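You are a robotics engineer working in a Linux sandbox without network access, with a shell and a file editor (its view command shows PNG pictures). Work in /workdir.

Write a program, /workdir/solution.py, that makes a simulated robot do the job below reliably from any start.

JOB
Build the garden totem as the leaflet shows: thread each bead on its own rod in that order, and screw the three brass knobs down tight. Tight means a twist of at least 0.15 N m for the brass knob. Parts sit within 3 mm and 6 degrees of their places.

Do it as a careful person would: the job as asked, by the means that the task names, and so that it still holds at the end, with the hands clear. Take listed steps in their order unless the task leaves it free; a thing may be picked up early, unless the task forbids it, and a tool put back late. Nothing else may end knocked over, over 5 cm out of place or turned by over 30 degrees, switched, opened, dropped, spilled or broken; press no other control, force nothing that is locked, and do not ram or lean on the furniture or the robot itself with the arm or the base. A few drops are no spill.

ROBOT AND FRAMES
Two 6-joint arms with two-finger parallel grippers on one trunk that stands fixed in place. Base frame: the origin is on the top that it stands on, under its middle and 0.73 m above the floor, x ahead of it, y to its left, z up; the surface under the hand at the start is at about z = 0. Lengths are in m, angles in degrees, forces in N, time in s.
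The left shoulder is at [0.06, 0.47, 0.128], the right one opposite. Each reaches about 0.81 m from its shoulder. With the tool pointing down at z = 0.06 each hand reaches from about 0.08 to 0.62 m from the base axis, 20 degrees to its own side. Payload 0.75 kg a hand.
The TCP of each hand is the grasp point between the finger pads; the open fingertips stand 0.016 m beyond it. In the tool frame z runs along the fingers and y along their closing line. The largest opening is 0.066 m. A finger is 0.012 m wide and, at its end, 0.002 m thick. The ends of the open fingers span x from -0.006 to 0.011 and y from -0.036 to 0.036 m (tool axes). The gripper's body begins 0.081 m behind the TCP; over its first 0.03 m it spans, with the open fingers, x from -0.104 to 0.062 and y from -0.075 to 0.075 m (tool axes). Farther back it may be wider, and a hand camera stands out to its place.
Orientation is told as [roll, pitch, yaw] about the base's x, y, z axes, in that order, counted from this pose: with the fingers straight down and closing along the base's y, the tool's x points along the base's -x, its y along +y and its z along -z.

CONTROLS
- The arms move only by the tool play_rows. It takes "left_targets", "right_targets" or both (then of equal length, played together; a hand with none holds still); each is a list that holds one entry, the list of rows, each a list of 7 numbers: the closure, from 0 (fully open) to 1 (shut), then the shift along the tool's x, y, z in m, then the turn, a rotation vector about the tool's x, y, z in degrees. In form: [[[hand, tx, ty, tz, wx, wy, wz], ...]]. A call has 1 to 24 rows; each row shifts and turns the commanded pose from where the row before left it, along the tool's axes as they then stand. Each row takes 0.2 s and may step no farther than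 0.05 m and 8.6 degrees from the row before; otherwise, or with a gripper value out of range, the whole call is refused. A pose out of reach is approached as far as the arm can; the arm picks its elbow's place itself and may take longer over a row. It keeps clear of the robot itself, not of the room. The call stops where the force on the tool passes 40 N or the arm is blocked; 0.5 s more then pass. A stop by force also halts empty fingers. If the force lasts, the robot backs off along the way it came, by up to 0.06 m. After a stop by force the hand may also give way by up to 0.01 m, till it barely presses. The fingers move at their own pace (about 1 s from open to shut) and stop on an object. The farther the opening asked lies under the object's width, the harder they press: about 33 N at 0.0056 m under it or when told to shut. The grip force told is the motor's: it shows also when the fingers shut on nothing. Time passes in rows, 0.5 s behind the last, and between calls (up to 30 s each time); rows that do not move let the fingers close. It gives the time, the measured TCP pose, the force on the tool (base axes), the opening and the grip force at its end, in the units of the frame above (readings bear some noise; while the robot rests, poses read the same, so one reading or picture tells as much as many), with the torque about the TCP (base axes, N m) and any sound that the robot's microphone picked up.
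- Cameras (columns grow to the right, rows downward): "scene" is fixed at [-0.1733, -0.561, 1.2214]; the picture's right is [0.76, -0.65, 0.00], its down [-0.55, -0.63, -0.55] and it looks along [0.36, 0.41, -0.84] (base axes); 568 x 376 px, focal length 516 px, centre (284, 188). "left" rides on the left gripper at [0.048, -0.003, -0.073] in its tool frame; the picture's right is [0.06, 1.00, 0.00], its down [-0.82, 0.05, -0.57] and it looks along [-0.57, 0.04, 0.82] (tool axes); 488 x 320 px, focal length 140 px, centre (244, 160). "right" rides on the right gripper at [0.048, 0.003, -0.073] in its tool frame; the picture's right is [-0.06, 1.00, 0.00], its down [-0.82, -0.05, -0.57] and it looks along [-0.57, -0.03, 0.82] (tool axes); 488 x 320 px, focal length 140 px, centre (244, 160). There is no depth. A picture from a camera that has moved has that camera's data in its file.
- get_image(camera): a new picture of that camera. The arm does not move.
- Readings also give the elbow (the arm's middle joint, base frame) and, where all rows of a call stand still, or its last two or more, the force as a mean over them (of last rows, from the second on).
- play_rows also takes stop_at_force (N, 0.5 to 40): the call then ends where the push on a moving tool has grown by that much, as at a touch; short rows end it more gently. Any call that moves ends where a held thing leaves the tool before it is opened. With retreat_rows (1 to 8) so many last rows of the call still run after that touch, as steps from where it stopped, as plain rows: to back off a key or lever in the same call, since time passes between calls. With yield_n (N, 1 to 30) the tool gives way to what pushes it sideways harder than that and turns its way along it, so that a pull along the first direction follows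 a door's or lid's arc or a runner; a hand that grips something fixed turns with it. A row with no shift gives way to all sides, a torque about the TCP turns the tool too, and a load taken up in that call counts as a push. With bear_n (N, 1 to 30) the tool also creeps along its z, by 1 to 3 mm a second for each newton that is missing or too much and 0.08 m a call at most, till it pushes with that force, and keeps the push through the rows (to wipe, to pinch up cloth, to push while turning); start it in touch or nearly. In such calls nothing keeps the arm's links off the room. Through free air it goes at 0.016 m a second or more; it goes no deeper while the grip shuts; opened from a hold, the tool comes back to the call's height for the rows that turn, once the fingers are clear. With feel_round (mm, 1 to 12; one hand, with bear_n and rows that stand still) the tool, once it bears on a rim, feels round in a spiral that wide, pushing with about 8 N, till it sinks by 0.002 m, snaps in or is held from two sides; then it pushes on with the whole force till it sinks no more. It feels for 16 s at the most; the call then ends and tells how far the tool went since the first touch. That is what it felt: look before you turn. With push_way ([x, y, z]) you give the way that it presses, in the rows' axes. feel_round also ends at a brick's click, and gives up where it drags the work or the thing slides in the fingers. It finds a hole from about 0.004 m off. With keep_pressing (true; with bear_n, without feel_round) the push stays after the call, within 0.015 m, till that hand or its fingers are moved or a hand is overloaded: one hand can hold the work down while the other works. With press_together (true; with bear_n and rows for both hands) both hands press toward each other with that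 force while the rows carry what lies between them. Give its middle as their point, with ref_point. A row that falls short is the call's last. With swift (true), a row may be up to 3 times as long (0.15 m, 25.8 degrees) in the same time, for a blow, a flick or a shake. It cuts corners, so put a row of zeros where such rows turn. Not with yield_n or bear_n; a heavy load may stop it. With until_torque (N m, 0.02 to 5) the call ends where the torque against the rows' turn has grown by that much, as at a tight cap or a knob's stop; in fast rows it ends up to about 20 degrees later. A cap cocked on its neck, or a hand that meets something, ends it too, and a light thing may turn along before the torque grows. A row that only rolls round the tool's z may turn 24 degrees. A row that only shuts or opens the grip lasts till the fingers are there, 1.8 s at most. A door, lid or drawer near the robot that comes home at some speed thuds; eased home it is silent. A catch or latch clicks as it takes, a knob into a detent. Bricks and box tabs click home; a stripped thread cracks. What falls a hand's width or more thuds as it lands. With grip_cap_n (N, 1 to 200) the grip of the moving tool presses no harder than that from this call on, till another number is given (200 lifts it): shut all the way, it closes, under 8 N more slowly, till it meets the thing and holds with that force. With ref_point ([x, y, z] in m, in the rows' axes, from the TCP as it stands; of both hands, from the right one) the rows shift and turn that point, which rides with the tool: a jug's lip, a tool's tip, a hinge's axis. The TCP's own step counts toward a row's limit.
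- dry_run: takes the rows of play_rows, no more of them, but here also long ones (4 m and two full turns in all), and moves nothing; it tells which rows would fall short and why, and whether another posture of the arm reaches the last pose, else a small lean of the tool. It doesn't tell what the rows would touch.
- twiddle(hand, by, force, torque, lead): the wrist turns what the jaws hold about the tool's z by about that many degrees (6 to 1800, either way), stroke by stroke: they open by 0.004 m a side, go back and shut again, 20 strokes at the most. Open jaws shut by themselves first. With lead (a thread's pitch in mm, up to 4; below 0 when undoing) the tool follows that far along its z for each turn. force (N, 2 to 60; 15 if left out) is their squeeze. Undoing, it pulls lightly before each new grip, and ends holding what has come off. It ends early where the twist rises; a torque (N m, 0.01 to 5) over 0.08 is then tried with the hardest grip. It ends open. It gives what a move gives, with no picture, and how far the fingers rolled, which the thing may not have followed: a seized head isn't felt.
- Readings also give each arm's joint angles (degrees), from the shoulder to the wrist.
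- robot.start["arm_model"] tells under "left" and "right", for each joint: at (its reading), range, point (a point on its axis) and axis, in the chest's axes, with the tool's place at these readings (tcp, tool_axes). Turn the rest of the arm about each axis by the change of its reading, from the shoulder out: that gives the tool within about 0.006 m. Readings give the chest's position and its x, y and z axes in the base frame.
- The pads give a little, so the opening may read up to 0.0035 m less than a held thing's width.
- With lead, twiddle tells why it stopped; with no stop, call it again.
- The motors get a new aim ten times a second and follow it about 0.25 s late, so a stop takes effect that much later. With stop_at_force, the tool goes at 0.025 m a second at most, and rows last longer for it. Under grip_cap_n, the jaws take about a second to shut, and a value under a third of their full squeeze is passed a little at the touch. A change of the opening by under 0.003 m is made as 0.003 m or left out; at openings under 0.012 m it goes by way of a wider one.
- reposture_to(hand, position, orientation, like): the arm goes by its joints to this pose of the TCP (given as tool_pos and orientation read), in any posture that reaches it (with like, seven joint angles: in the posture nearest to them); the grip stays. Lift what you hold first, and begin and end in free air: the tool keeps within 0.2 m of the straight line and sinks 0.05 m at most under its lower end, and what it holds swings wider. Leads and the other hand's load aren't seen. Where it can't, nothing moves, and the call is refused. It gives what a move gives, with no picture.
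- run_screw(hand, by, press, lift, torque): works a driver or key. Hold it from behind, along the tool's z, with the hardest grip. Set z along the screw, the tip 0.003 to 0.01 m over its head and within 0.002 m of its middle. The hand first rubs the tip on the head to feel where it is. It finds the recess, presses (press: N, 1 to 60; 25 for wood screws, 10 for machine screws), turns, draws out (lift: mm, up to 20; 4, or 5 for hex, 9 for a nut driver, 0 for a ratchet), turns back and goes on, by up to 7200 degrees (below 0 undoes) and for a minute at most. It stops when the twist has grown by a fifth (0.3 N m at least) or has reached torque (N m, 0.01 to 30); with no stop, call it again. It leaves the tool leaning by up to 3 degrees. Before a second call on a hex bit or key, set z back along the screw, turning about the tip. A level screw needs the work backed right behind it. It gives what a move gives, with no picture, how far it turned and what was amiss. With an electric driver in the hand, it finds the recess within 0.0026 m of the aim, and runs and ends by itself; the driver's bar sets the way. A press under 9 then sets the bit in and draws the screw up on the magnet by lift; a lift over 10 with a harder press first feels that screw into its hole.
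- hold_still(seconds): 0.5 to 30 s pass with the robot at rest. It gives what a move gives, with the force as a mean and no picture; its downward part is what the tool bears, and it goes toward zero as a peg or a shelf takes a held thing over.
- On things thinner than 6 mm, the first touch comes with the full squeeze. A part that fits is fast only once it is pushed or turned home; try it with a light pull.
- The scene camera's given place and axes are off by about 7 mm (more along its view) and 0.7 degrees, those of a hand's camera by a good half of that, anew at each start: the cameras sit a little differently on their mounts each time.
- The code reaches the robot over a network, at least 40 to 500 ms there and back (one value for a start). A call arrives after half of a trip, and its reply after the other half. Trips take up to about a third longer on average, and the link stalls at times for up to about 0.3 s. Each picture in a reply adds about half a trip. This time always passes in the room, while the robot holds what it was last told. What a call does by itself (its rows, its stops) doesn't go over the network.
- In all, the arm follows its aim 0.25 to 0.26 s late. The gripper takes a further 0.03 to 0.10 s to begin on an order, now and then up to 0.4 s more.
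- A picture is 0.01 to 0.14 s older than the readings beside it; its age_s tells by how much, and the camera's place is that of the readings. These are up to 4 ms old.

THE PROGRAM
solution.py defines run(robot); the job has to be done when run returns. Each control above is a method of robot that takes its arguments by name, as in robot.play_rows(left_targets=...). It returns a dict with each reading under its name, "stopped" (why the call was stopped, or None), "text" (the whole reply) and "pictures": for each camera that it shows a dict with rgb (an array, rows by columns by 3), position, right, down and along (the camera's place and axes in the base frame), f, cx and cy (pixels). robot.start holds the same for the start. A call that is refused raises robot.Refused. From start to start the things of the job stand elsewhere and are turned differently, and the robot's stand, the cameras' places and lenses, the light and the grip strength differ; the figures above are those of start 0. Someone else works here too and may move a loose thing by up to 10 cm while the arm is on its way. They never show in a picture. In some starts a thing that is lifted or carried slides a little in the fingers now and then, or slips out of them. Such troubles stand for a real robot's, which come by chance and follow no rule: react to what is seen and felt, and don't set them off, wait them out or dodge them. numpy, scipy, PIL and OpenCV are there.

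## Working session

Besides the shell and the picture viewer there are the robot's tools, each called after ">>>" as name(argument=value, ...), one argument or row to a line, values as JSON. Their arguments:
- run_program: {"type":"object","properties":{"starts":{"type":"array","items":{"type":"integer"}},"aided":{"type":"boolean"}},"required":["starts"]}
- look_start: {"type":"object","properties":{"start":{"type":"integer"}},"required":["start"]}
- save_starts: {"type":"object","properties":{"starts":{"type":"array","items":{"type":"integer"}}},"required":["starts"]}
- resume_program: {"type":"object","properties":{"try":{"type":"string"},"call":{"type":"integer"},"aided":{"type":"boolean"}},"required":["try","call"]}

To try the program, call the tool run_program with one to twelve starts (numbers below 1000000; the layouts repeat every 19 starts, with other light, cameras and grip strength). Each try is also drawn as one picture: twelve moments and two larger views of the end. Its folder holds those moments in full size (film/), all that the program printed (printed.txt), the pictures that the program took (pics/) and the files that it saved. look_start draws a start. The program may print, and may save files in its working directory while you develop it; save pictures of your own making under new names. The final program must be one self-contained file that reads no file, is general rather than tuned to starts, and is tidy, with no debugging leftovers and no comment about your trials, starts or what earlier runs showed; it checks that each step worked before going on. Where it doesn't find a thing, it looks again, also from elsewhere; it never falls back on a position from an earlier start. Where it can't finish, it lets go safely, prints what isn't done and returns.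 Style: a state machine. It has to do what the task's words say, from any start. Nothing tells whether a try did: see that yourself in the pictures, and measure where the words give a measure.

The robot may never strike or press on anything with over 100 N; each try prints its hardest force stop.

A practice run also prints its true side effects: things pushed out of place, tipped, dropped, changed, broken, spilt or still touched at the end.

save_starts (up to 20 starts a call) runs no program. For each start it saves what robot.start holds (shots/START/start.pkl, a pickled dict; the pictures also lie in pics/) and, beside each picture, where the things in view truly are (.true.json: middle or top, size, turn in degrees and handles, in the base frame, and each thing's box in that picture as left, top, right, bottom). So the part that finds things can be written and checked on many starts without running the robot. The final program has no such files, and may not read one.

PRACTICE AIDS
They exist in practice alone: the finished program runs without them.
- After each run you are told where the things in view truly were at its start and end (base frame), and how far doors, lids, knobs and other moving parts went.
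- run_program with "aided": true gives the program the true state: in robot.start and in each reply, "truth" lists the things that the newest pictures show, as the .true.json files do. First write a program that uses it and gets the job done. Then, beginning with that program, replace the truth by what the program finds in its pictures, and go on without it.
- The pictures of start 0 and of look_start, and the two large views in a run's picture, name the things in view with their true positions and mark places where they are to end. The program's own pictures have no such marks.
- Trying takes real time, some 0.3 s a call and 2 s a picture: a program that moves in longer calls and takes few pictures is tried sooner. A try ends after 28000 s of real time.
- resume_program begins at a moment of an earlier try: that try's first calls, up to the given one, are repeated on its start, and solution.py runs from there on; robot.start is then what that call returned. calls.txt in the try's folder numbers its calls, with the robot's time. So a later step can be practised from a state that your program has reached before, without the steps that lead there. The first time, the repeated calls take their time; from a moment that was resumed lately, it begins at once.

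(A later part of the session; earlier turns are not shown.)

View /workdir/m1.png

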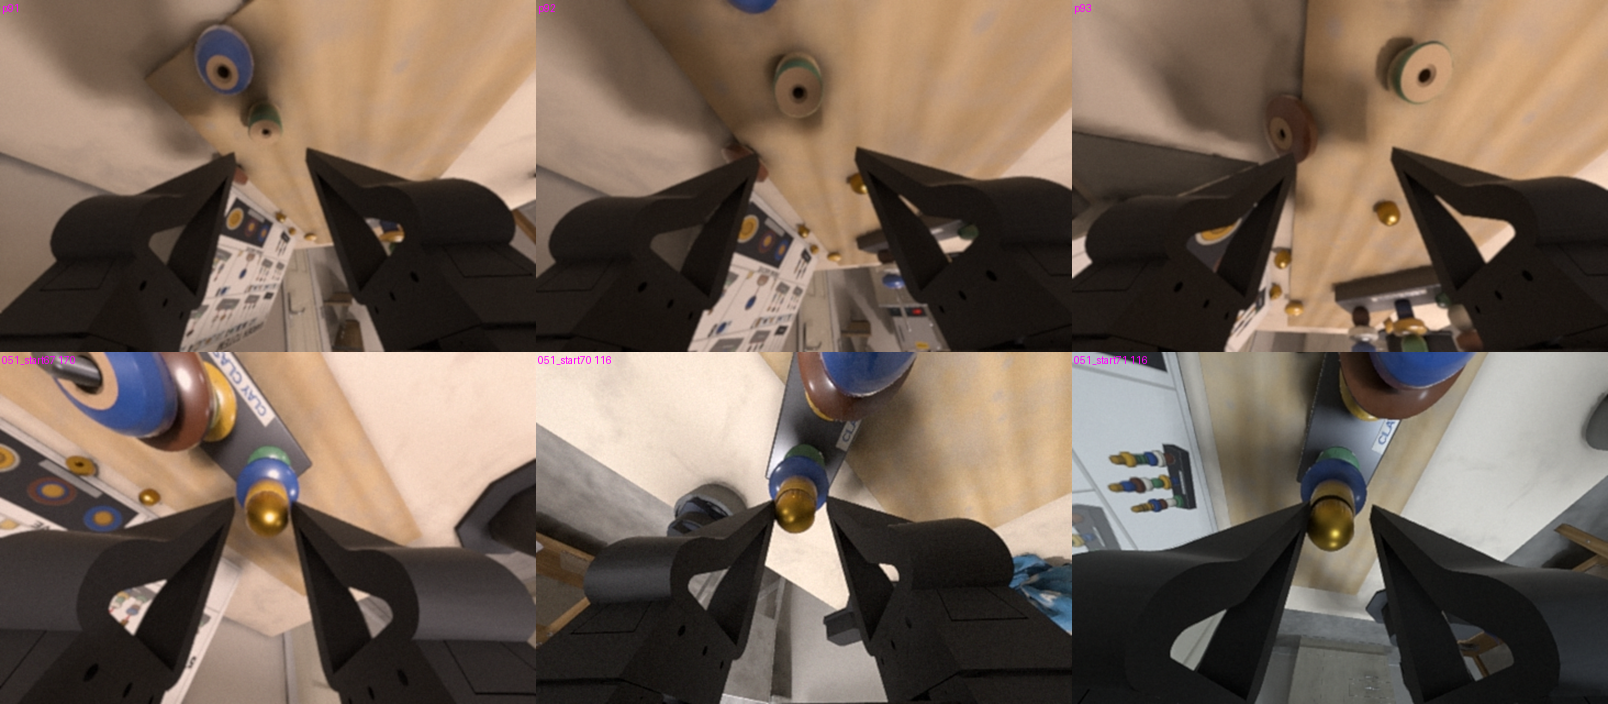

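```bash
cd /workdir && sed -n 1,165p src/p2_vision.py; cat dev.py | head -50
```

```text
# ---------------------------------------------------------------------------------------------
# Pictures, and fitting known solids to the edges in them
# ---------------------------------------------------------------------------------------------

def ramp(value, low, high):
    return np.clip((value - low) / (high - low), 0, 1)


# How well a colour suits a material, from its log redness, yellowness and lightness against wood.
MATERIALS = {
    "green": lambda r, y, light: ramp(-r, 0.12, 0.3) * ramp(0.6 * y - r, 0.1, 0.3),
    "blue": lambda r, y, light: ramp(-y, 0.28, 0.5),
    "brown": lambda r, y, light: ramp(r - 0.5 * y, 0.05, 0.15) * ramp(r, 0, 0.1),
    "yellow": lambda r, y, light: ramp(y, 0.15, 0.4),
    "brass": lambda r, y, light: ramp(y, 0.12, 0.35),
    "white": lambda r, y, light: (ramp(-r - y, 0.08, 0.2) * ramp(light, -0.7, -0.3)
                                  * ramp(-np.hypot(r, y), -0.42, -0.3)),
    "wood": lambda r, y, light: ramp(r + y, -0.17, -0.07) * ramp(-np.hypot(r, y), -0.22, -0.12),
    "slate": lambda r, y, light: (ramp(-r - y, 0.1, 0.25) * ramp(-light, -0.1, 0.15)
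                                  * ramp(-np.hypot(r, y), -0.5, -0.38)),
    "dark": lambda r, y, light: ramp(-light, 0.2, 1.1),
    "shade": lambda r, y, light: -2 * light,
}

# Two edges of a finger that meet its tip, as the hand camera sees them; y counts from the pad.
FINGER_EDGES = np.array([[0.0150, 0.0139, -0.015], [0.0084, 0.0007, 0.016],
                         [-0.0016, 0.0006, 0.016], [-0.0141, 0.0035, -0.025]])
FINGER_ROOT = np.array([[0.019, 0.025, -0.036], [0.019, 0.09, -0.04], [0.02, 0.09, -0.07],
                        [-0.028, 0.005, -0.07]])


class Unknown:
    """Six numbers that a fit may change; each is held to zero by its spread."""

    def __init__(self, spread):
        self.loosen(spread)

    def loosen(self, spread):
        self.spread, self.value = np.array(spread, float), np.zeros(6)

    def shift(self, step):
        self.value = self.value + step


class Calibration:
    """How one arm's joints and its camera differ from what the readings say."""

    def __init__(self, side, picture, position, axes):
        self.side = side
        self.camera_position = (picture["position"] - position) @ axes
        self.camera_axes = axes.T @ picture_axes(picture)
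        self.joints = Unknown(np.array([0.9, 0.6, 0.7, 2.3, 1.5, 2.3]) * DEG)
        self.mount = Unknown([0.004] * 3 + [0.4 * DEG] * 3)
        self.wood = np.log([150.0, 129.0, 104.0])


def picture_axes(picture):
    return np.stack([picture["right"], picture["down"], picture["along"]], 1)


class View:
    """A hand camera's picture, placed by the arm's calibration."""

    def __init__(self, calibration, picture, gap, load=None):
        self.calibration, self.gap, self.load = calibration, gap, load
        self.rgb = picture["rgb"].astype(np.float32)
        self.size = np.array(self.rgb.shape[1::-1])
        self.focal, self.centre = picture["f"], np.array([picture["cx"], picture["cy"]]) - 0.5
        axes = picture_axes(picture) @ calibration.camera_axes.T
        position = picture["position"] - axes @ calibration.camera_position
        self.reading = inverse(calibration.side, position, axes)
        self.play = Unknown([0.03 * DEG] * 6)
        self.place()

    def place(self):
        calibration, mount = self.calibration, self.calibration.mount.value
        self.joints = self.reading + calibration.joints.value + self.play.value
        self.tool_position, self.tool_axes = forward(calibration.side, self.joints)
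        self.position = self.tool_position + self.tool_axes @ (calibration.camera_position
                                                               + mount[:3])
        self.axes = self.tool_axes @ rotation(mount[3:]) @ calibration.camera_axes
        self.bare = self.cover()

    def project(self, points):
        local = (points - self.position) @ self.axes
        depth = local[..., 2]
        return self.centre + self.focal * local[..., :2] / np.maximum(depth, 1e-3)[..., None], depth

    def rays(self, pixels):
        flat = (pixels - self.centre) / self.focal
        return flat @ self.axes[:, :2].T + self.axes[:, 2]

    def on_level(self, pixels, height):
        rays = self.rays(pixels)
        return self.position + rays * (height - self.position[2]) / np.minimum(rays[..., 2:], -0.05)

    def sample(self, pixels):
        return cv2.remap(self.rgb, pixels.astype(np.float32), None, cv2.INTER_LINEAR,
                         borderMode=cv2.BORDER_REPLICATE)

    def tint(self, colours):
        red, green, blue = np.moveaxis(np.log(colours + 4) - self.calibration.wood, -1, 0)
        return red - green, green - blue, (red + green + blue) / 3

    def from_tool(self, points):
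        return self.tool_position + points @ self.tool_axes.T

    def finger(self, points, sign):
        return self.from_tool((points + [0, self.gap / 2, 0]) * [1, sign, 1])

    def cover(self, bodies=(), fingers=True):
        """For each pixel, the height of the highest solid in it: what is lower is hidden there."""
        solids = [(contour.level, contour.points) for body in bodies
                  for contour in body.contours(self) if contour.solid]
        if fingers:
            solids += [(np.inf, self.finger(np.r_[FINGER_EDGES, FINGER_ROOT], sign))
                       for sign in (1, -1)]
        if fingers and self.load:
            solids.append((np.inf, self.from_tool(self.load.world(self.load.shape.points))))
        cover = np.full(self.rgb.shape[:2], -1, np.float32)
        for level, points in sorted(solids, key=lambda solid: solid[0]):
            pixels, depth = self.project(points)
            if np.sum(depth > 0.01) >= 3:
                hull = cv2.convexHull(pixels[depth > 0.01].round().astype(np.int32))
                cv2.fillConvexPoly(cover, hull, float(level))
                cv2.polylines(cover, [hull], True, float(level), 7 if level == np.inf else 3)
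        cover[:2] = cover[-16:] = cover[:, :2] = cover[:, -2:] = np.inf
        return cover

    def behind(self, bodies):
        """A copy of this view in which these bodies hide what is lower than they are."""
        view = copy(self)
        view.bare = self.cover(bodies)
        return view

    def sees(self, points, cover, level):
        pixels, depth = self.project(points)
        cells = np.clip(pixels.round(), 0, self.size - 1).astype(int)
        return (depth > 0.02) & (cover[cells[..., 1], cells[..., 0]] <= level + 0.004)


@dataclass
class Contour:
    """An edge to look for: the outline of some points, with the materials on its two sides."""
    points: np.ndarray
    level: float
    inside: str = None
    outside: str = None
    trust: float = 0.0        # what an edge counts for that has other colours beside it
    solid: bool = False
    closed: bool = True


class Body(Unknown):
    """A rigid thing; a fit shifts and turns it along the axes of its frame."""
    held, frame = False, np.eye(3)

    def __init__(self, position, axes=np.eye(3), spread=np.zeros(6)):
        super().__init__(spread)
        self.position, self.axes = np.array(position, float), axes

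    def shift(self, step):
        super().shift(step)
import os
os.environ['OPENBLAS_NUM_THREADS']='1'
import pickle,time,sys
import totem as T
from totem import *
from mont import mont
cv2.setNumThreads(1)
np.set_printoptions(precision=4,suppress=True,linewidth=200)
def load(n,true_cal=False):
    G=pickle.load(open(f'/workdir/gt/{n}.pkl','rb'));st=G['start'];cals={}
    for h in SIDES:
        R=Rotation.from_euler('xyz',st[h+'_orientation'],degrees=True).as_matrix()@TOOL_DOWN
        c=cals[h]=Calibration(h,st['pictures'][h],np.array(st[h+'_tool_pos']),R)
        if true_cal:
            x=G['cal'][h];c.joints.value=x[:6].copy();c.mount.value=np.r_[x[6:9],c.camera_axes@x[9:]]
    V=[View(cals[v['h']],v['pic'],0.0659) for v in G['views']]
    return G,cals,V
def draw(view,bodies,centre=None,half=40,zoom=5,others=(),reach=2):
    if centre is None: x0=y0=0;w,h=view.size
    else:
        p=view.project(np.array(centre))[0];x0,y0=int(p[0])-half,int(p[1])-half;w=h=2*half
    M=np.array([[zoom,0,-x0*zoom+(zoom-1)/2],[0,zoom,-y0*zoom+(zoom-1)/2]],float)
    im=np.clip(cv2.warpAffine(view.rgb,M,(int(w*zoom),int(h*zoom)),flags=cv2.INTER_CUBIC),0,255).astype(np.uint8)
    for b in bodies:
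        cover=view.cover(fingers=False) if b.held else view.cover(others)
        for c in b.contours(view):
            t=trace(view,c,cover,reach)
            if t is None: continue
            t=list(vars(t).values())[:4];px=view.project(t[0])[0]
            for p,n,f,cl in zip(px,*t[1:]):
                a=M@[*p,1];e=M@[*(p+n*f),1]
                cv2.circle(im,tuple((a*16).astype(int)),int(10+2*zoom),(255,0,0),-1,cv2.LINE_AA,4)
                if cl>0.15: cv2.circle(im,tuple((e*16).astype(int)),int(8+2*zoom),(0,255,255) if cl>0.5 else (255,0,255),-1,cv2.LINE_AA,4)
    return im
```

```bash
cd /workdir; wc -l src/*.py; cat src/p6_job.py
```

```text
   110 src/dev.py
   167 src/p1_geometry.py
   473 src/p2_vision.py
   362 src/p3_scene.py
   195 src/p4_arm.py
   373 src/p5_plan.py
   515 src/p6_job.py
  2195 total


# ---------------------------------------------------------------------------------------------
# The job
# ---------------------------------------------------------------------------------------------

ATTEMPTS = 16                                 # at one place on a rod, before that rod is left
SLACKS = (0.0, 0.002, 0.004)
THREADED = 0.007                              # a bead that has sunk this far is on the rod
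PROBES = 20                                   # places round a rod's tip at which a knob is tried
KNOB_GRIP = np.array([0, 0, 0.009])           # a seated knob's middle in the hand that turns it
KNOB_OPENING = 0.034
STROKES = 20                                  # over twice what a knob's thread takes
SEATING_TWIST, TIGHT_TWIST = 0.1, 0.16        # in N m beyond the wrist's own friction


def spoke(count):
    """One of a run of level directions that spread evenly all round."""
    return turn(2, count * 137.5 * DEG)[:, 0]


def fit_load(view):
    """The held part as a view shows it, placed in the tool's axes; None if it does not show.

    It keeps the tilt that it was thought to have, unless another one fits clearly better.
    """
    load = view.load

    def fit(tilt, freedom):
        axis = view.tool_axes @ turn(1, tilt * DEG) @ load.axis
        part = Part(load.kind, view.from_tool(load.position), axis, [0.004, 0.0005, 0.004, 0, 0, 0])
        part.held, part.frame = True, view.tool_axes
        adjust([part], [view], (12, 6))
        part.spread[3:] = freedom / 3, freedom, freedom / 3
        adjust([part], [view], (5, 3, 2))
        return merit(part, [view]), part

    kept, part = fit(0, 0.0)
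    tilts = range(0, 180 if load.shape.symmetric else 360, 30)
    best, other = max((fit(tilt, 15 * DEG) for tilt in tilts), key=lambda trial: trial[0])
    if best > 1.2 * kept + 0.003 and angle_between(other.axis, part.axis) > 5 * DEG:
        part = other
    axis = part.axis @ view.tool_axes
    axis = -axis if load.shape.symmetric and axis[2] > 0 else axis
    position = (part.position - view.tool_position) @ view.tool_axes
    return Part(load.kind, position, axis) if agreement(part, [view]) > SEEN / 2 else None


class Job:
    """The state machine. Each state does one step, checks it and returns the next state."""

    def __init__(self, robot):
        self.robot = robot
        self.arms = {side: Arm(robot, side) for side in SIDES}
        self.arm = self.arms["left"]          # the arm at work; the other one is parked
        self.scene = self.rod = self.part = self.plan = None
        self.attempts, self.tight = Counter(), set()
        self.unproved = set()                 # rods whose topmost part has yet to be seen on them
        self.shunned, self.blind = [], []     # grasps and views that failed for the present part
        self.tours = self.pulls = self.tries = self.strokes = 0
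        self.rise, self.seated = 0.0, False   # how high the knob at work is, and if it has stopped
        self.contacts = []                    # where its mouth was when it came down on the rod
        self.idle_twists = {side: [0.03] for side in SIDES}

    def run(self):
        state = self.survey
        while state:
            try:
                state = state()
            except (Interrupted, self.robot.Refused) as reason:
                print(f"{state.__name__}: {reason}")
                after = {self.recover: self.choose, self.finish: self.report}
                state = after.get(state, self.recover)

    # ---- helpers ----------------------------------------------------------------------------

    @property
    def base(self):
        return self.scene.base

    @property
    def planner(self):
        return Planner(self.scene, self.arms)

    def best_plan(self, task):
        """The plan for a task that gives up the least room."""
        plans = (task(Planner(self.scene, self.arms, slack)) for slack in SLACKS)
        return next(filter(None, plans), Plan(np.inf))

    def wanted(self, rod):
        return (*LEAFLET[rod], KNOB, KNOB)[len(self.base.stacks[rod])]

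    def turn_of(self, rod):
        """Rods are served layer by layer, with the knobs last; one that keeps failing waits."""
        layer = len(self.base.stacks[rod]) + max(self.attempts[rod] - ATTEMPTS // 2, 0) / 2
        return rod not in self.unproved, self.wanted(rod) == KNOB, layer

    def go(self, joints):
        self.arm.travel(self.planner.route(self.arm, joints))

    def use(self, side):
        if side != self.arm.side:
            self.go(station(self.arm.side, *PARKED))
            self.arm = self.arms[side]

    def look_at(self, points, near=None, **wishes):
        near = self.arm.joints if near is None else near
        self.go(self.planner.viewpoint(self.arm, np.array(points), near, **wishes))
        return self.arm.look()

    def nearest_side(self, point):
        return min(SIDES, key=lambda side: np.linalg.norm(point - SHOULDERS[side]))

    def holds(self):
        load = self.arm.load
        return load and abs(self.arm.gap - 2 * load.shape.extent(load.axis[1])) < 0.006

    def check_load(self, view):
        load = self.holds() and fit_load(view)
        if not load:
            raise Interrupted("the part is not in the hand as it should be")
        self.arm.load = load

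    def plan_delivery(self):
        """Plan to put the held part on its rod, or on the board if that keeps going wrong."""
        arm, attempts = self.arm, self.attempts[self.rod]
        task = Planner.relay if attempts >= ATTEMPTS or self.tries >= 3 else Planner.delivery
        self.plan = self.best_plan(lambda planner: task(planner, arm.side, arm.load, self.rod))
        if not self.plan:
            raise Interrupted("there is no place for the part")

    def stations(self):
        """Joint angles for views of the whole table, from a little elsewhere in each new tour."""
        change = np.r_[0.03 * spoke(self.tours)[:2], 0.01, 15 * np.sin(self.tours), 0]
        return [station(self.arm.side, *pose + change * (self.tours > 0)) for pose in TOUR]

    def place(self, kind):
        self.base.stacks[self.rod].append(kind)
        self.unproved.add(self.rod)

    # ---- finding ----------------------------------------------------------------------------

    def survey(self):
        """Park both arms; then each takes its pictures of the table and is parked again."""
        views = []
        for side, arm in self.arms.items():
            position, axes = arm.pose
            raised = (position + 0.15 * (SHOULDERS[side] - position)) * [1, 1, 0] + 0.27 * UP
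            arm.travel([inverse(side, raised, axes, LEAST_BEND), station(side, *PARKED)])
        for side, self.arm in self.arms.items():
            for joints in self.stations():
                self.arm.travel([joints])
                views.append(self.arm.look())
            self.arm.travel([station(side, *PARKED)])
        scene = Scene(views, self.base.stacks if self.scene else [[] for _ in RODS])
        if agreement(scene.base, views, scene.bodies()) < SEEN / 2:
            raise Interrupted("the base does not show")
        self.scene = scene
        return self.choose

    def choose(self):
        """Take on the next open place of the totem."""
        if not self.scene:
            self.tours += 1
            return self.survey if self.tours < 3 else self.report
        if self.arm.load:
            self.attempts[self.rod] += 1
            return self.inspect if self.attempts[self.rod] < ATTEMPTS + 4 else self.finish
        rods = [rod for rod in RODS if rod not in self.tight and self.attempts[rod] < ATTEMPTS]
        if not rods:
            return self.finish
        margin = 0.003 if any(self.base.stacks) else 0.012
        if self.pulls < 4 and not self.planner.reaches(self.base, margin):
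            return self.shift_base
        self.rod = min(rods, key=self.turn_of)
        self.attempts[self.rod] += 1
        if self.rod in self.unproved:
            return self.verify
        parts = [part for part in self.scene.loose if part.kind == self.wanted(self.rod)]
        if not parts:
            return self.search
        if len(parts) > 1:
            parts.sort(key=lambda part: self.planner.grasp(part, self.rod, self.shunned).cost)
        self.part = parts[0]
        plain = self.part.kind != KNOB and self.part.tilt < 2 * DEG and self.attempts[self.rod] == 1
        return self.approach if plain else self.examine

    def search(self):
        """Look all over the table for the base and for the part that is wanted."""
        views, kind = [], self.wanted(self.rod)
        self.tours += 1
        for side in sorted(SIDES, key=lambda side: side != self.arm.side):
            self.use(side)
            for joints in self.stations():
                room = self.planner.room(side, joints[None], self.arm.gap, self.arm.load).min()
                if room > 0.01 and np.isfinite(self.planner.strain(side, joints)):
                    self.go(joints)
                    views.append(self.arm.look())
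            if not self.scene.follow_base(views):
                self.scene.find_base(views, self.base.stacks)
            self.scene.review(views, thorough=True)
            if self.arm.load or self.unproved or kind in (part.kind for part in self.scene.loose):
                return self.choose
        self.place(kind)
        return self.verify

    def examine(self):
        """Look at the part closely from two sides, to learn how it lies."""
        self.use(self.nearest_side(self.part.position))
        self.arm.open(WIDEST)
        views = []
        for _ in range(2):
            views.append(self.look_at([self.part.position], taken=views, steep=0.3))
        if not self.scene.recognise(self.part, views):
            self.scene.review(views, thorough=True)
            return self.choose
        self.scene.review(views)
        return self.approach if self.part in self.scene.loose else self.choose

    def shift_base(self):
        """Lift one end of the base a little, and take it to where each knob can be screwed on."""
        self.pulls += 1
        plan, rod, pull = self.planner.pull()
        self.use(plan.side)
        arm, before = self.arm, self.base.top(rod)
        self.go(plan.joints(plan.point + plan.way_out))
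        arm.open(plan.gap)
        if not self.scene.follow_base([arm.look()]):
            return self.search
        point = plan.point + self.base.top(rod) - before
        arm.move(plan.load.position, point, plan.axes, step=0.008, free=False)
        arm.grip(HARDEST)
        lead = 0.012 * UP                     # the soft arm has to aim beyond where it is to be
        for share in (0, 0, 0, 0.3, 0.6, 1, 1):
            goal = point + share * pull + 0.005 * UP
            arm.move(plan.load.position, goal + lead, plan.axes, step=0.004, free=False)
            lead = np.clip(lead + goal - arm.point(plan.load.position), -0.03, 0.03)
        pull = (arm.point(plan.load.position) - point) * [1, 1, 0]
        arm.move(plan.load.position, point + pull, plan.axes, step=0.002, free=False)
        self.scene.base = self.base.dragged(rod, pull)
        arm.open(plan.gap)
        arm.shift(plan.way_out, free=False)
        self.go(station(arm.side, *PARKED))
        return self.survey

    # ---- taking -----------------------------------------------------------------------------

    def approach(self):
        """Go close to the part, and see that it and its neighbours still are where they were."""
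        plan = self.best_plan(lambda planner: planner.grasp(self.part, self.rod, self.shunned))
        if not plan:
            raise Interrupted("there is no way to grasp the part")
        self.use(plan.side)
        self.go(plan.joints(plan.point + plan.way_out))
        self.arm.open(plan.gap)
        view = self.arm.look()
        found = self.scene.follow_part(self.part, [view])
        if self.scene.review([view]) or not found:
            return self.choose
        if np.linalg.norm(self.part.position - plan.point) > 0.007:
            return self.choose
        self.plan, plan.point = plan, self.part.position
        return self.grasp

    def grasp(self):
        arm, plan, part = self.arm, self.plan, self.part
        self.shunned.append(plan)
        self.tries, self.blind = 0, []
        arm.move(plan.load.position, plan.point, plan.axes, step=0.008, free=False)
        arm.centre(plan.load.position, plan.point, 0.0007 if part.kind == KNOB else 0.0015)
        arm.grip(GENTLE)
        position, axes = arm.pose
        arm.load = Part(part.kind, (part.position - position) @ axes * [1, 0, 1],
                        part.axis @ axes * np.sign(part.axis @ axes @ plan.load.axis))
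        if self.holds():
            self.scene.loose.remove(part)
        else:
            arm.open(plan.gap)
        arm.shift(plan.way_out, free=False)
        return self.inspect if arm.load else self.choose

    def inspect(self):
        """See how the part lies in the hand, and whether it can go on its rod like that."""
        self.check_load(self.arm.look())
        self.plan_delivery()
        return self.aim if self.plan.on_rod else self.put_down

    def put_down(self):
        """Stand the part on a free place, from which it can be taken in a better way."""
        arm, plan = self.arm, self.plan
        self.go(plan.joints(plan.point + plan.way_out))
        view = arm.look()
        if self.scene.review([view]):
            return self.choose
        self.check_load(view)
        arm.move(arm.load.position, plan.point, plan.axes, step=0.006, free=False)
        self.scene.loose.append(Part(arm.load.kind, plan.point, plan.axes @ arm.load.axis))
        arm.open(plan.gap)
        arm.shift(plan.way_out, free=False)
        return self.choose

    # ---- threading --------------------------------------------------------------------------

    def above_rod(self):
        return self.plan.joints(self.base.tip(self.rod) + (0.016 + self.arm.load.shape.half) * UP)

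    def aim(self):
        """From above the rod, see in one picture where its tip and the held part are."""
        tip, top = self.base.tip(self.rod), self.base.top(self.rod)
        view = self.look_at([tip, (tip + top) / 2, top, *self.base.world(Base.POINTS[::16])],
                            self.above_rod(), taken=self.blind, steep=2.5)
        self.check_load(view)
        if not (self.scene.follow_base([view]) and self.scene.follow_rod(self.rod, view)):
            self.blind.append(view)
            return self.search if len(self.blind) > 1 else self.choose
        if np.linalg.norm(self.base.tip(self.rod) - tip) > 0.01:
            return self.choose
        self.plan_delivery()
        return self.thread if self.plan.on_rod else self.put_down

    def lower(self, point):
        """Bring the held part's hole down on a point with a light push; tells how far it sinks."""
        arm, mouth = self.arm, self.arm.load.mouth
        arm.move(mouth, point + HOVER * UP, self.plan.axes, step=0.004)
        arm.centre(mouth, point, 0.0007)
        arm.move(mouth, point - 0.012 * UP, step=0.003, free=False)
        return point[2] - arm.point(mouth)[2]

    def thread(self):
        """Lower the part on to the rod's tip; with a bead that does not sink, feel for the tip."""
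        arm, load, tip = self.arm, self.arm.load, self.base.tip(self.rod)
        self.tries += 1
        self.go(self.above_rod())
        if load.kind == KNOB:
            arm.grip(HARDEST)
            self.lower(tip + 0.002 * UP)
            self.contacts = [arm.point(load.mouth)]
            return self.catch_thread
        if self.lower(tip + 0.0025 * (self.tries > 1) * spoke(self.attempts[self.rod])) < THREADED:
            arm.feel_down()
        if tip[2] - arm.point(load.mouth)[2] < THREADED:
            raise Interrupted("the bead does not go on the rod")
        self.place(load.kind)
        return self.release

    def release(self):
        """Take the bead down the rod as far as the hand can go, and let it slide home."""
        arm, plan, load = self.arm, self.plan, self.arm.load
        arm.move(load.position, plan.point, plan.axes, step=0.008, free=False)
        arm.open(plan.gap)
        clear = self.base.tip(self.rod) + (0.012 + load.shape.half) * UP
        arm.move(load.position, clear, free=False)
        return self.verify

    def verify(self):
        """See that the rod bears the part that was put on it last."""
        knob, views = KNOB in self.base.stacks[self.rod], []
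        self.use(knob and self.planner.screwing_side(self.rod) or self.arm.side)
        while len(views) < 3:
            seat = self.base.threaded(self.rod)[-1]
            points = seat.world(circle(seat.shape.radius, 0, 6))
            views.append(self.look_at([seat.position, *points], taken=views, steep=0.0))
            if not self.scene.follow_base(views[-1:]):
                continue
            part = self.scene.topmost(self.rod, views[-1], knob * TRAVEL / 2)
            rise = part and part.position[2] - self.base.threaded(self.rod)[-1].position[2]
            if part and knob:
                self.arm.open(KNOB_OPENING)
                self.go(inverse(self.arm.side, part.position + 0.025 * UP, self.screwing_axes(),
                                LEAST_BEND))
                self.strokes, self.rise, self.seated = 0, np.clip(rise, 0, TRAVEL), False
                return self.regrip
            if part and abs(rise) < 0.006:
                self.unproved.remove(self.rod)
                self.attempts[self.rod], self.shunned = 0, []
                return self.choose
        if not self.scene.follow_base(views):
            return self.search
        self.base.stacks[self.rod].pop()
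        self.unproved.remove(self.rod)
        self.scene.review(views, thorough=True)
        return self.choose

    # ---- screwing ---------------------------------------------------------------------------

    def screwing_axes(self):
        return self.planner.screwing(self.arm.side, self.base.tip(self.rod)).axes

    def roll_limit(self):
        return min(150 * DEG, WRIST_RANGE - 4 * DEG - self.arm.reading[4])

    def catch_thread(self):
        """Turn the knob on to the thread, and try it with a light pull before letting it go."""
        arm = self.arm
        stroke = self.roll_limit() - arm.reading[5]
        arm.roll(stroke, 13 * DEG)
        before = arm.pose[0]
        arm.shift(0.012 * UP, step=0.003, free=False)
        if arm.pose[0][2] > before[2] + 0.003 and self.holds():
            view = arm.look()
            if self.scene.gap_below(fit_load(view) or arm.load, self.rod, view) > THREAD:
                arm.roll(-stroke)
                return self.probe
            arm.shift(before - arm.pose[0], step=0.003, free=False)
        self.place(KNOB)
        self.strokes, self.rise, self.seated = 0, TRAVEL - PITCH * stroke / (2 * np.pi), False
        arm.open(KNOB_OPENING)
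        return self.regrip

    def probe(self):
        """Set a knob that missed the tip down here and there, round where it has sunk most."""
        while len(self.contacts) < PROBES:
            heights = np.array(self.contacts)[:, 2]
            best = heights.argmin() if np.ptp(heights) > 0.0012 else 0
            radius = 0.0012 * np.sqrt(len(heights) - best)
            middle = np.r_[self.contacts[best][:2], heights.max()]
            sunk = self.lower(middle + radius * spoke(len(heights) + self.tries))
            self.contacts.append(self.arm.point(self.arm.load.mouth))
            if sunk > 0.0022:
                return self.catch_thread
        raise Interrupted("the knob does not go on the rod")

    def screw(self):
        """Turn the knob by one stroke of the wrist, or till it meets its seat."""
        arm, start = self.arm, self.arm.reading[5]
        stopped = arm.roll(self.roll_limit() - start, 13 * DEG, until_torque=SEATING_TWIST)
        self.idle_twists[arm.side] += [] if stopped else [arm.twist]
        self.rise = max(self.rise - PITCH * (arm.reading[5] - start) / (2 * np.pi), 0.0)
        self.seated = stopped and self.rise < TRAVEL / 2
        arm.open(KNOB_OPENING)
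        return self.regrip

    def regrip(self):
        """Turn the open hand back, see where the knob has got to, and take it again."""
        arm = self.arm
        self.strokes += 1
        if self.strokes > STROKES:
            raise Interrupted("the knob does not get tight")
        start = -self.roll_limit() + (self.strokes % 4 * 55 * DEG if self.seated else 0)
        arm.roll(start - arm.reading[5])
        knob = self.scene.topmost(self.rod, arm.look(), self.rise, 0.0002)
        if not knob:
            raise Interrupted("the knob does not show on its rod")
        astray = (knob.position - self.base.tip(self.rod)) * [1, 1, 0]
        self.base.position = self.base.position + astray
        seat, axes = self.base.threaded(self.rod)[-1].position, arm.pose[1]
        axes = swing(axes[:, 2], self.screwing_axes()[:, 2]) @ axes
        for _ in range(3):
            miss = seat - arm.point(KNOB_GRIP)
            if np.linalg.norm(miss) < 0.0028:
                break
            if miss[2] > -0.005:
                arm.shift((0.008 + miss[2]) * UP, step=0.003)
            arm.move(KNOB_GRIP, seat, axes, step=0.003)
        arm.centre(KNOB_GRIP, seat, 0.0007)
        arm.grip(HARDEST)
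        if abs(arm.gap + 0.001 - 2 * knob.shape.radius) > 0.0015:
            raise Interrupted("the knob is not in the hand as it should be")
        return self.tighten if self.seated else self.screw

    def tighten(self):
        """Twist the seated knob till the fingers creep on it, and measure the twist it bears."""
        arm, twists = self.arm, []
        for _ in range(6):
            arm.roll(5 * DEG)
            twists.append(arm.twist)
        arm.open(KNOB_OPENING)
        twist = np.mean(twists[2:]) - np.median(self.idle_twists[arm.side])
        if twist < TIGHT_TWIST:
            self.seated = twist > SEATING_TWIST / 2
            return self.regrip
        self.tight.add(self.rod)
        self.unproved.remove(self.rod)
        self.shunned = []
        arm.shift(0.025 * UP)
        return self.choose

    # ---- ending -----------------------------------------------------------------------------

    def recover(self):
        """After a move has gone wrong, get clear and take stock."""
        arm, position = self.arm, self.arm.pose[0]
        if self.rod in self.unproved or not self.holds():
            arm.open(min(arm.gap + 0.009, WIDEST))
        clear = 0.09
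        if self.scene and self.base.inside(position) > 0:
            clear = 0.035 + min(map(self.base.tip, RODS),
                                key=lambda tip: np.linalg.norm((tip - position)[:2]))[2]
        arm.shift(max(clear - position[2], 0.005) * UP, free=False)
        return self.choose

    def finish(self):
        """Park the arm; a part that it still holds is set on the table below that place first."""
        arm = self.arm
        self.go(station(arm.side, *PARKED))
        if arm.load:
            down = (arm.pose[0][2] - 0.024) * UP
            arm.shift(-down, free=False)
            arm.open(WIDEST)
            arm.shift(down)
        return self.report

    def report(self):
        for rod in sorted(set(RODS) - self.tight):
            if not self.scene:
                lack = "was not found"
            elif KNOB in self.base.stacks[rod]:
                lack = "has a knob that is not known to be tight"
            else:
                lack = f"lacks all from the {self.wanted(rod)} on"
            print(f"Not done: rod {rod + 1} from the left {lack}.")


def run(robot):
    Job(robot).run()
```

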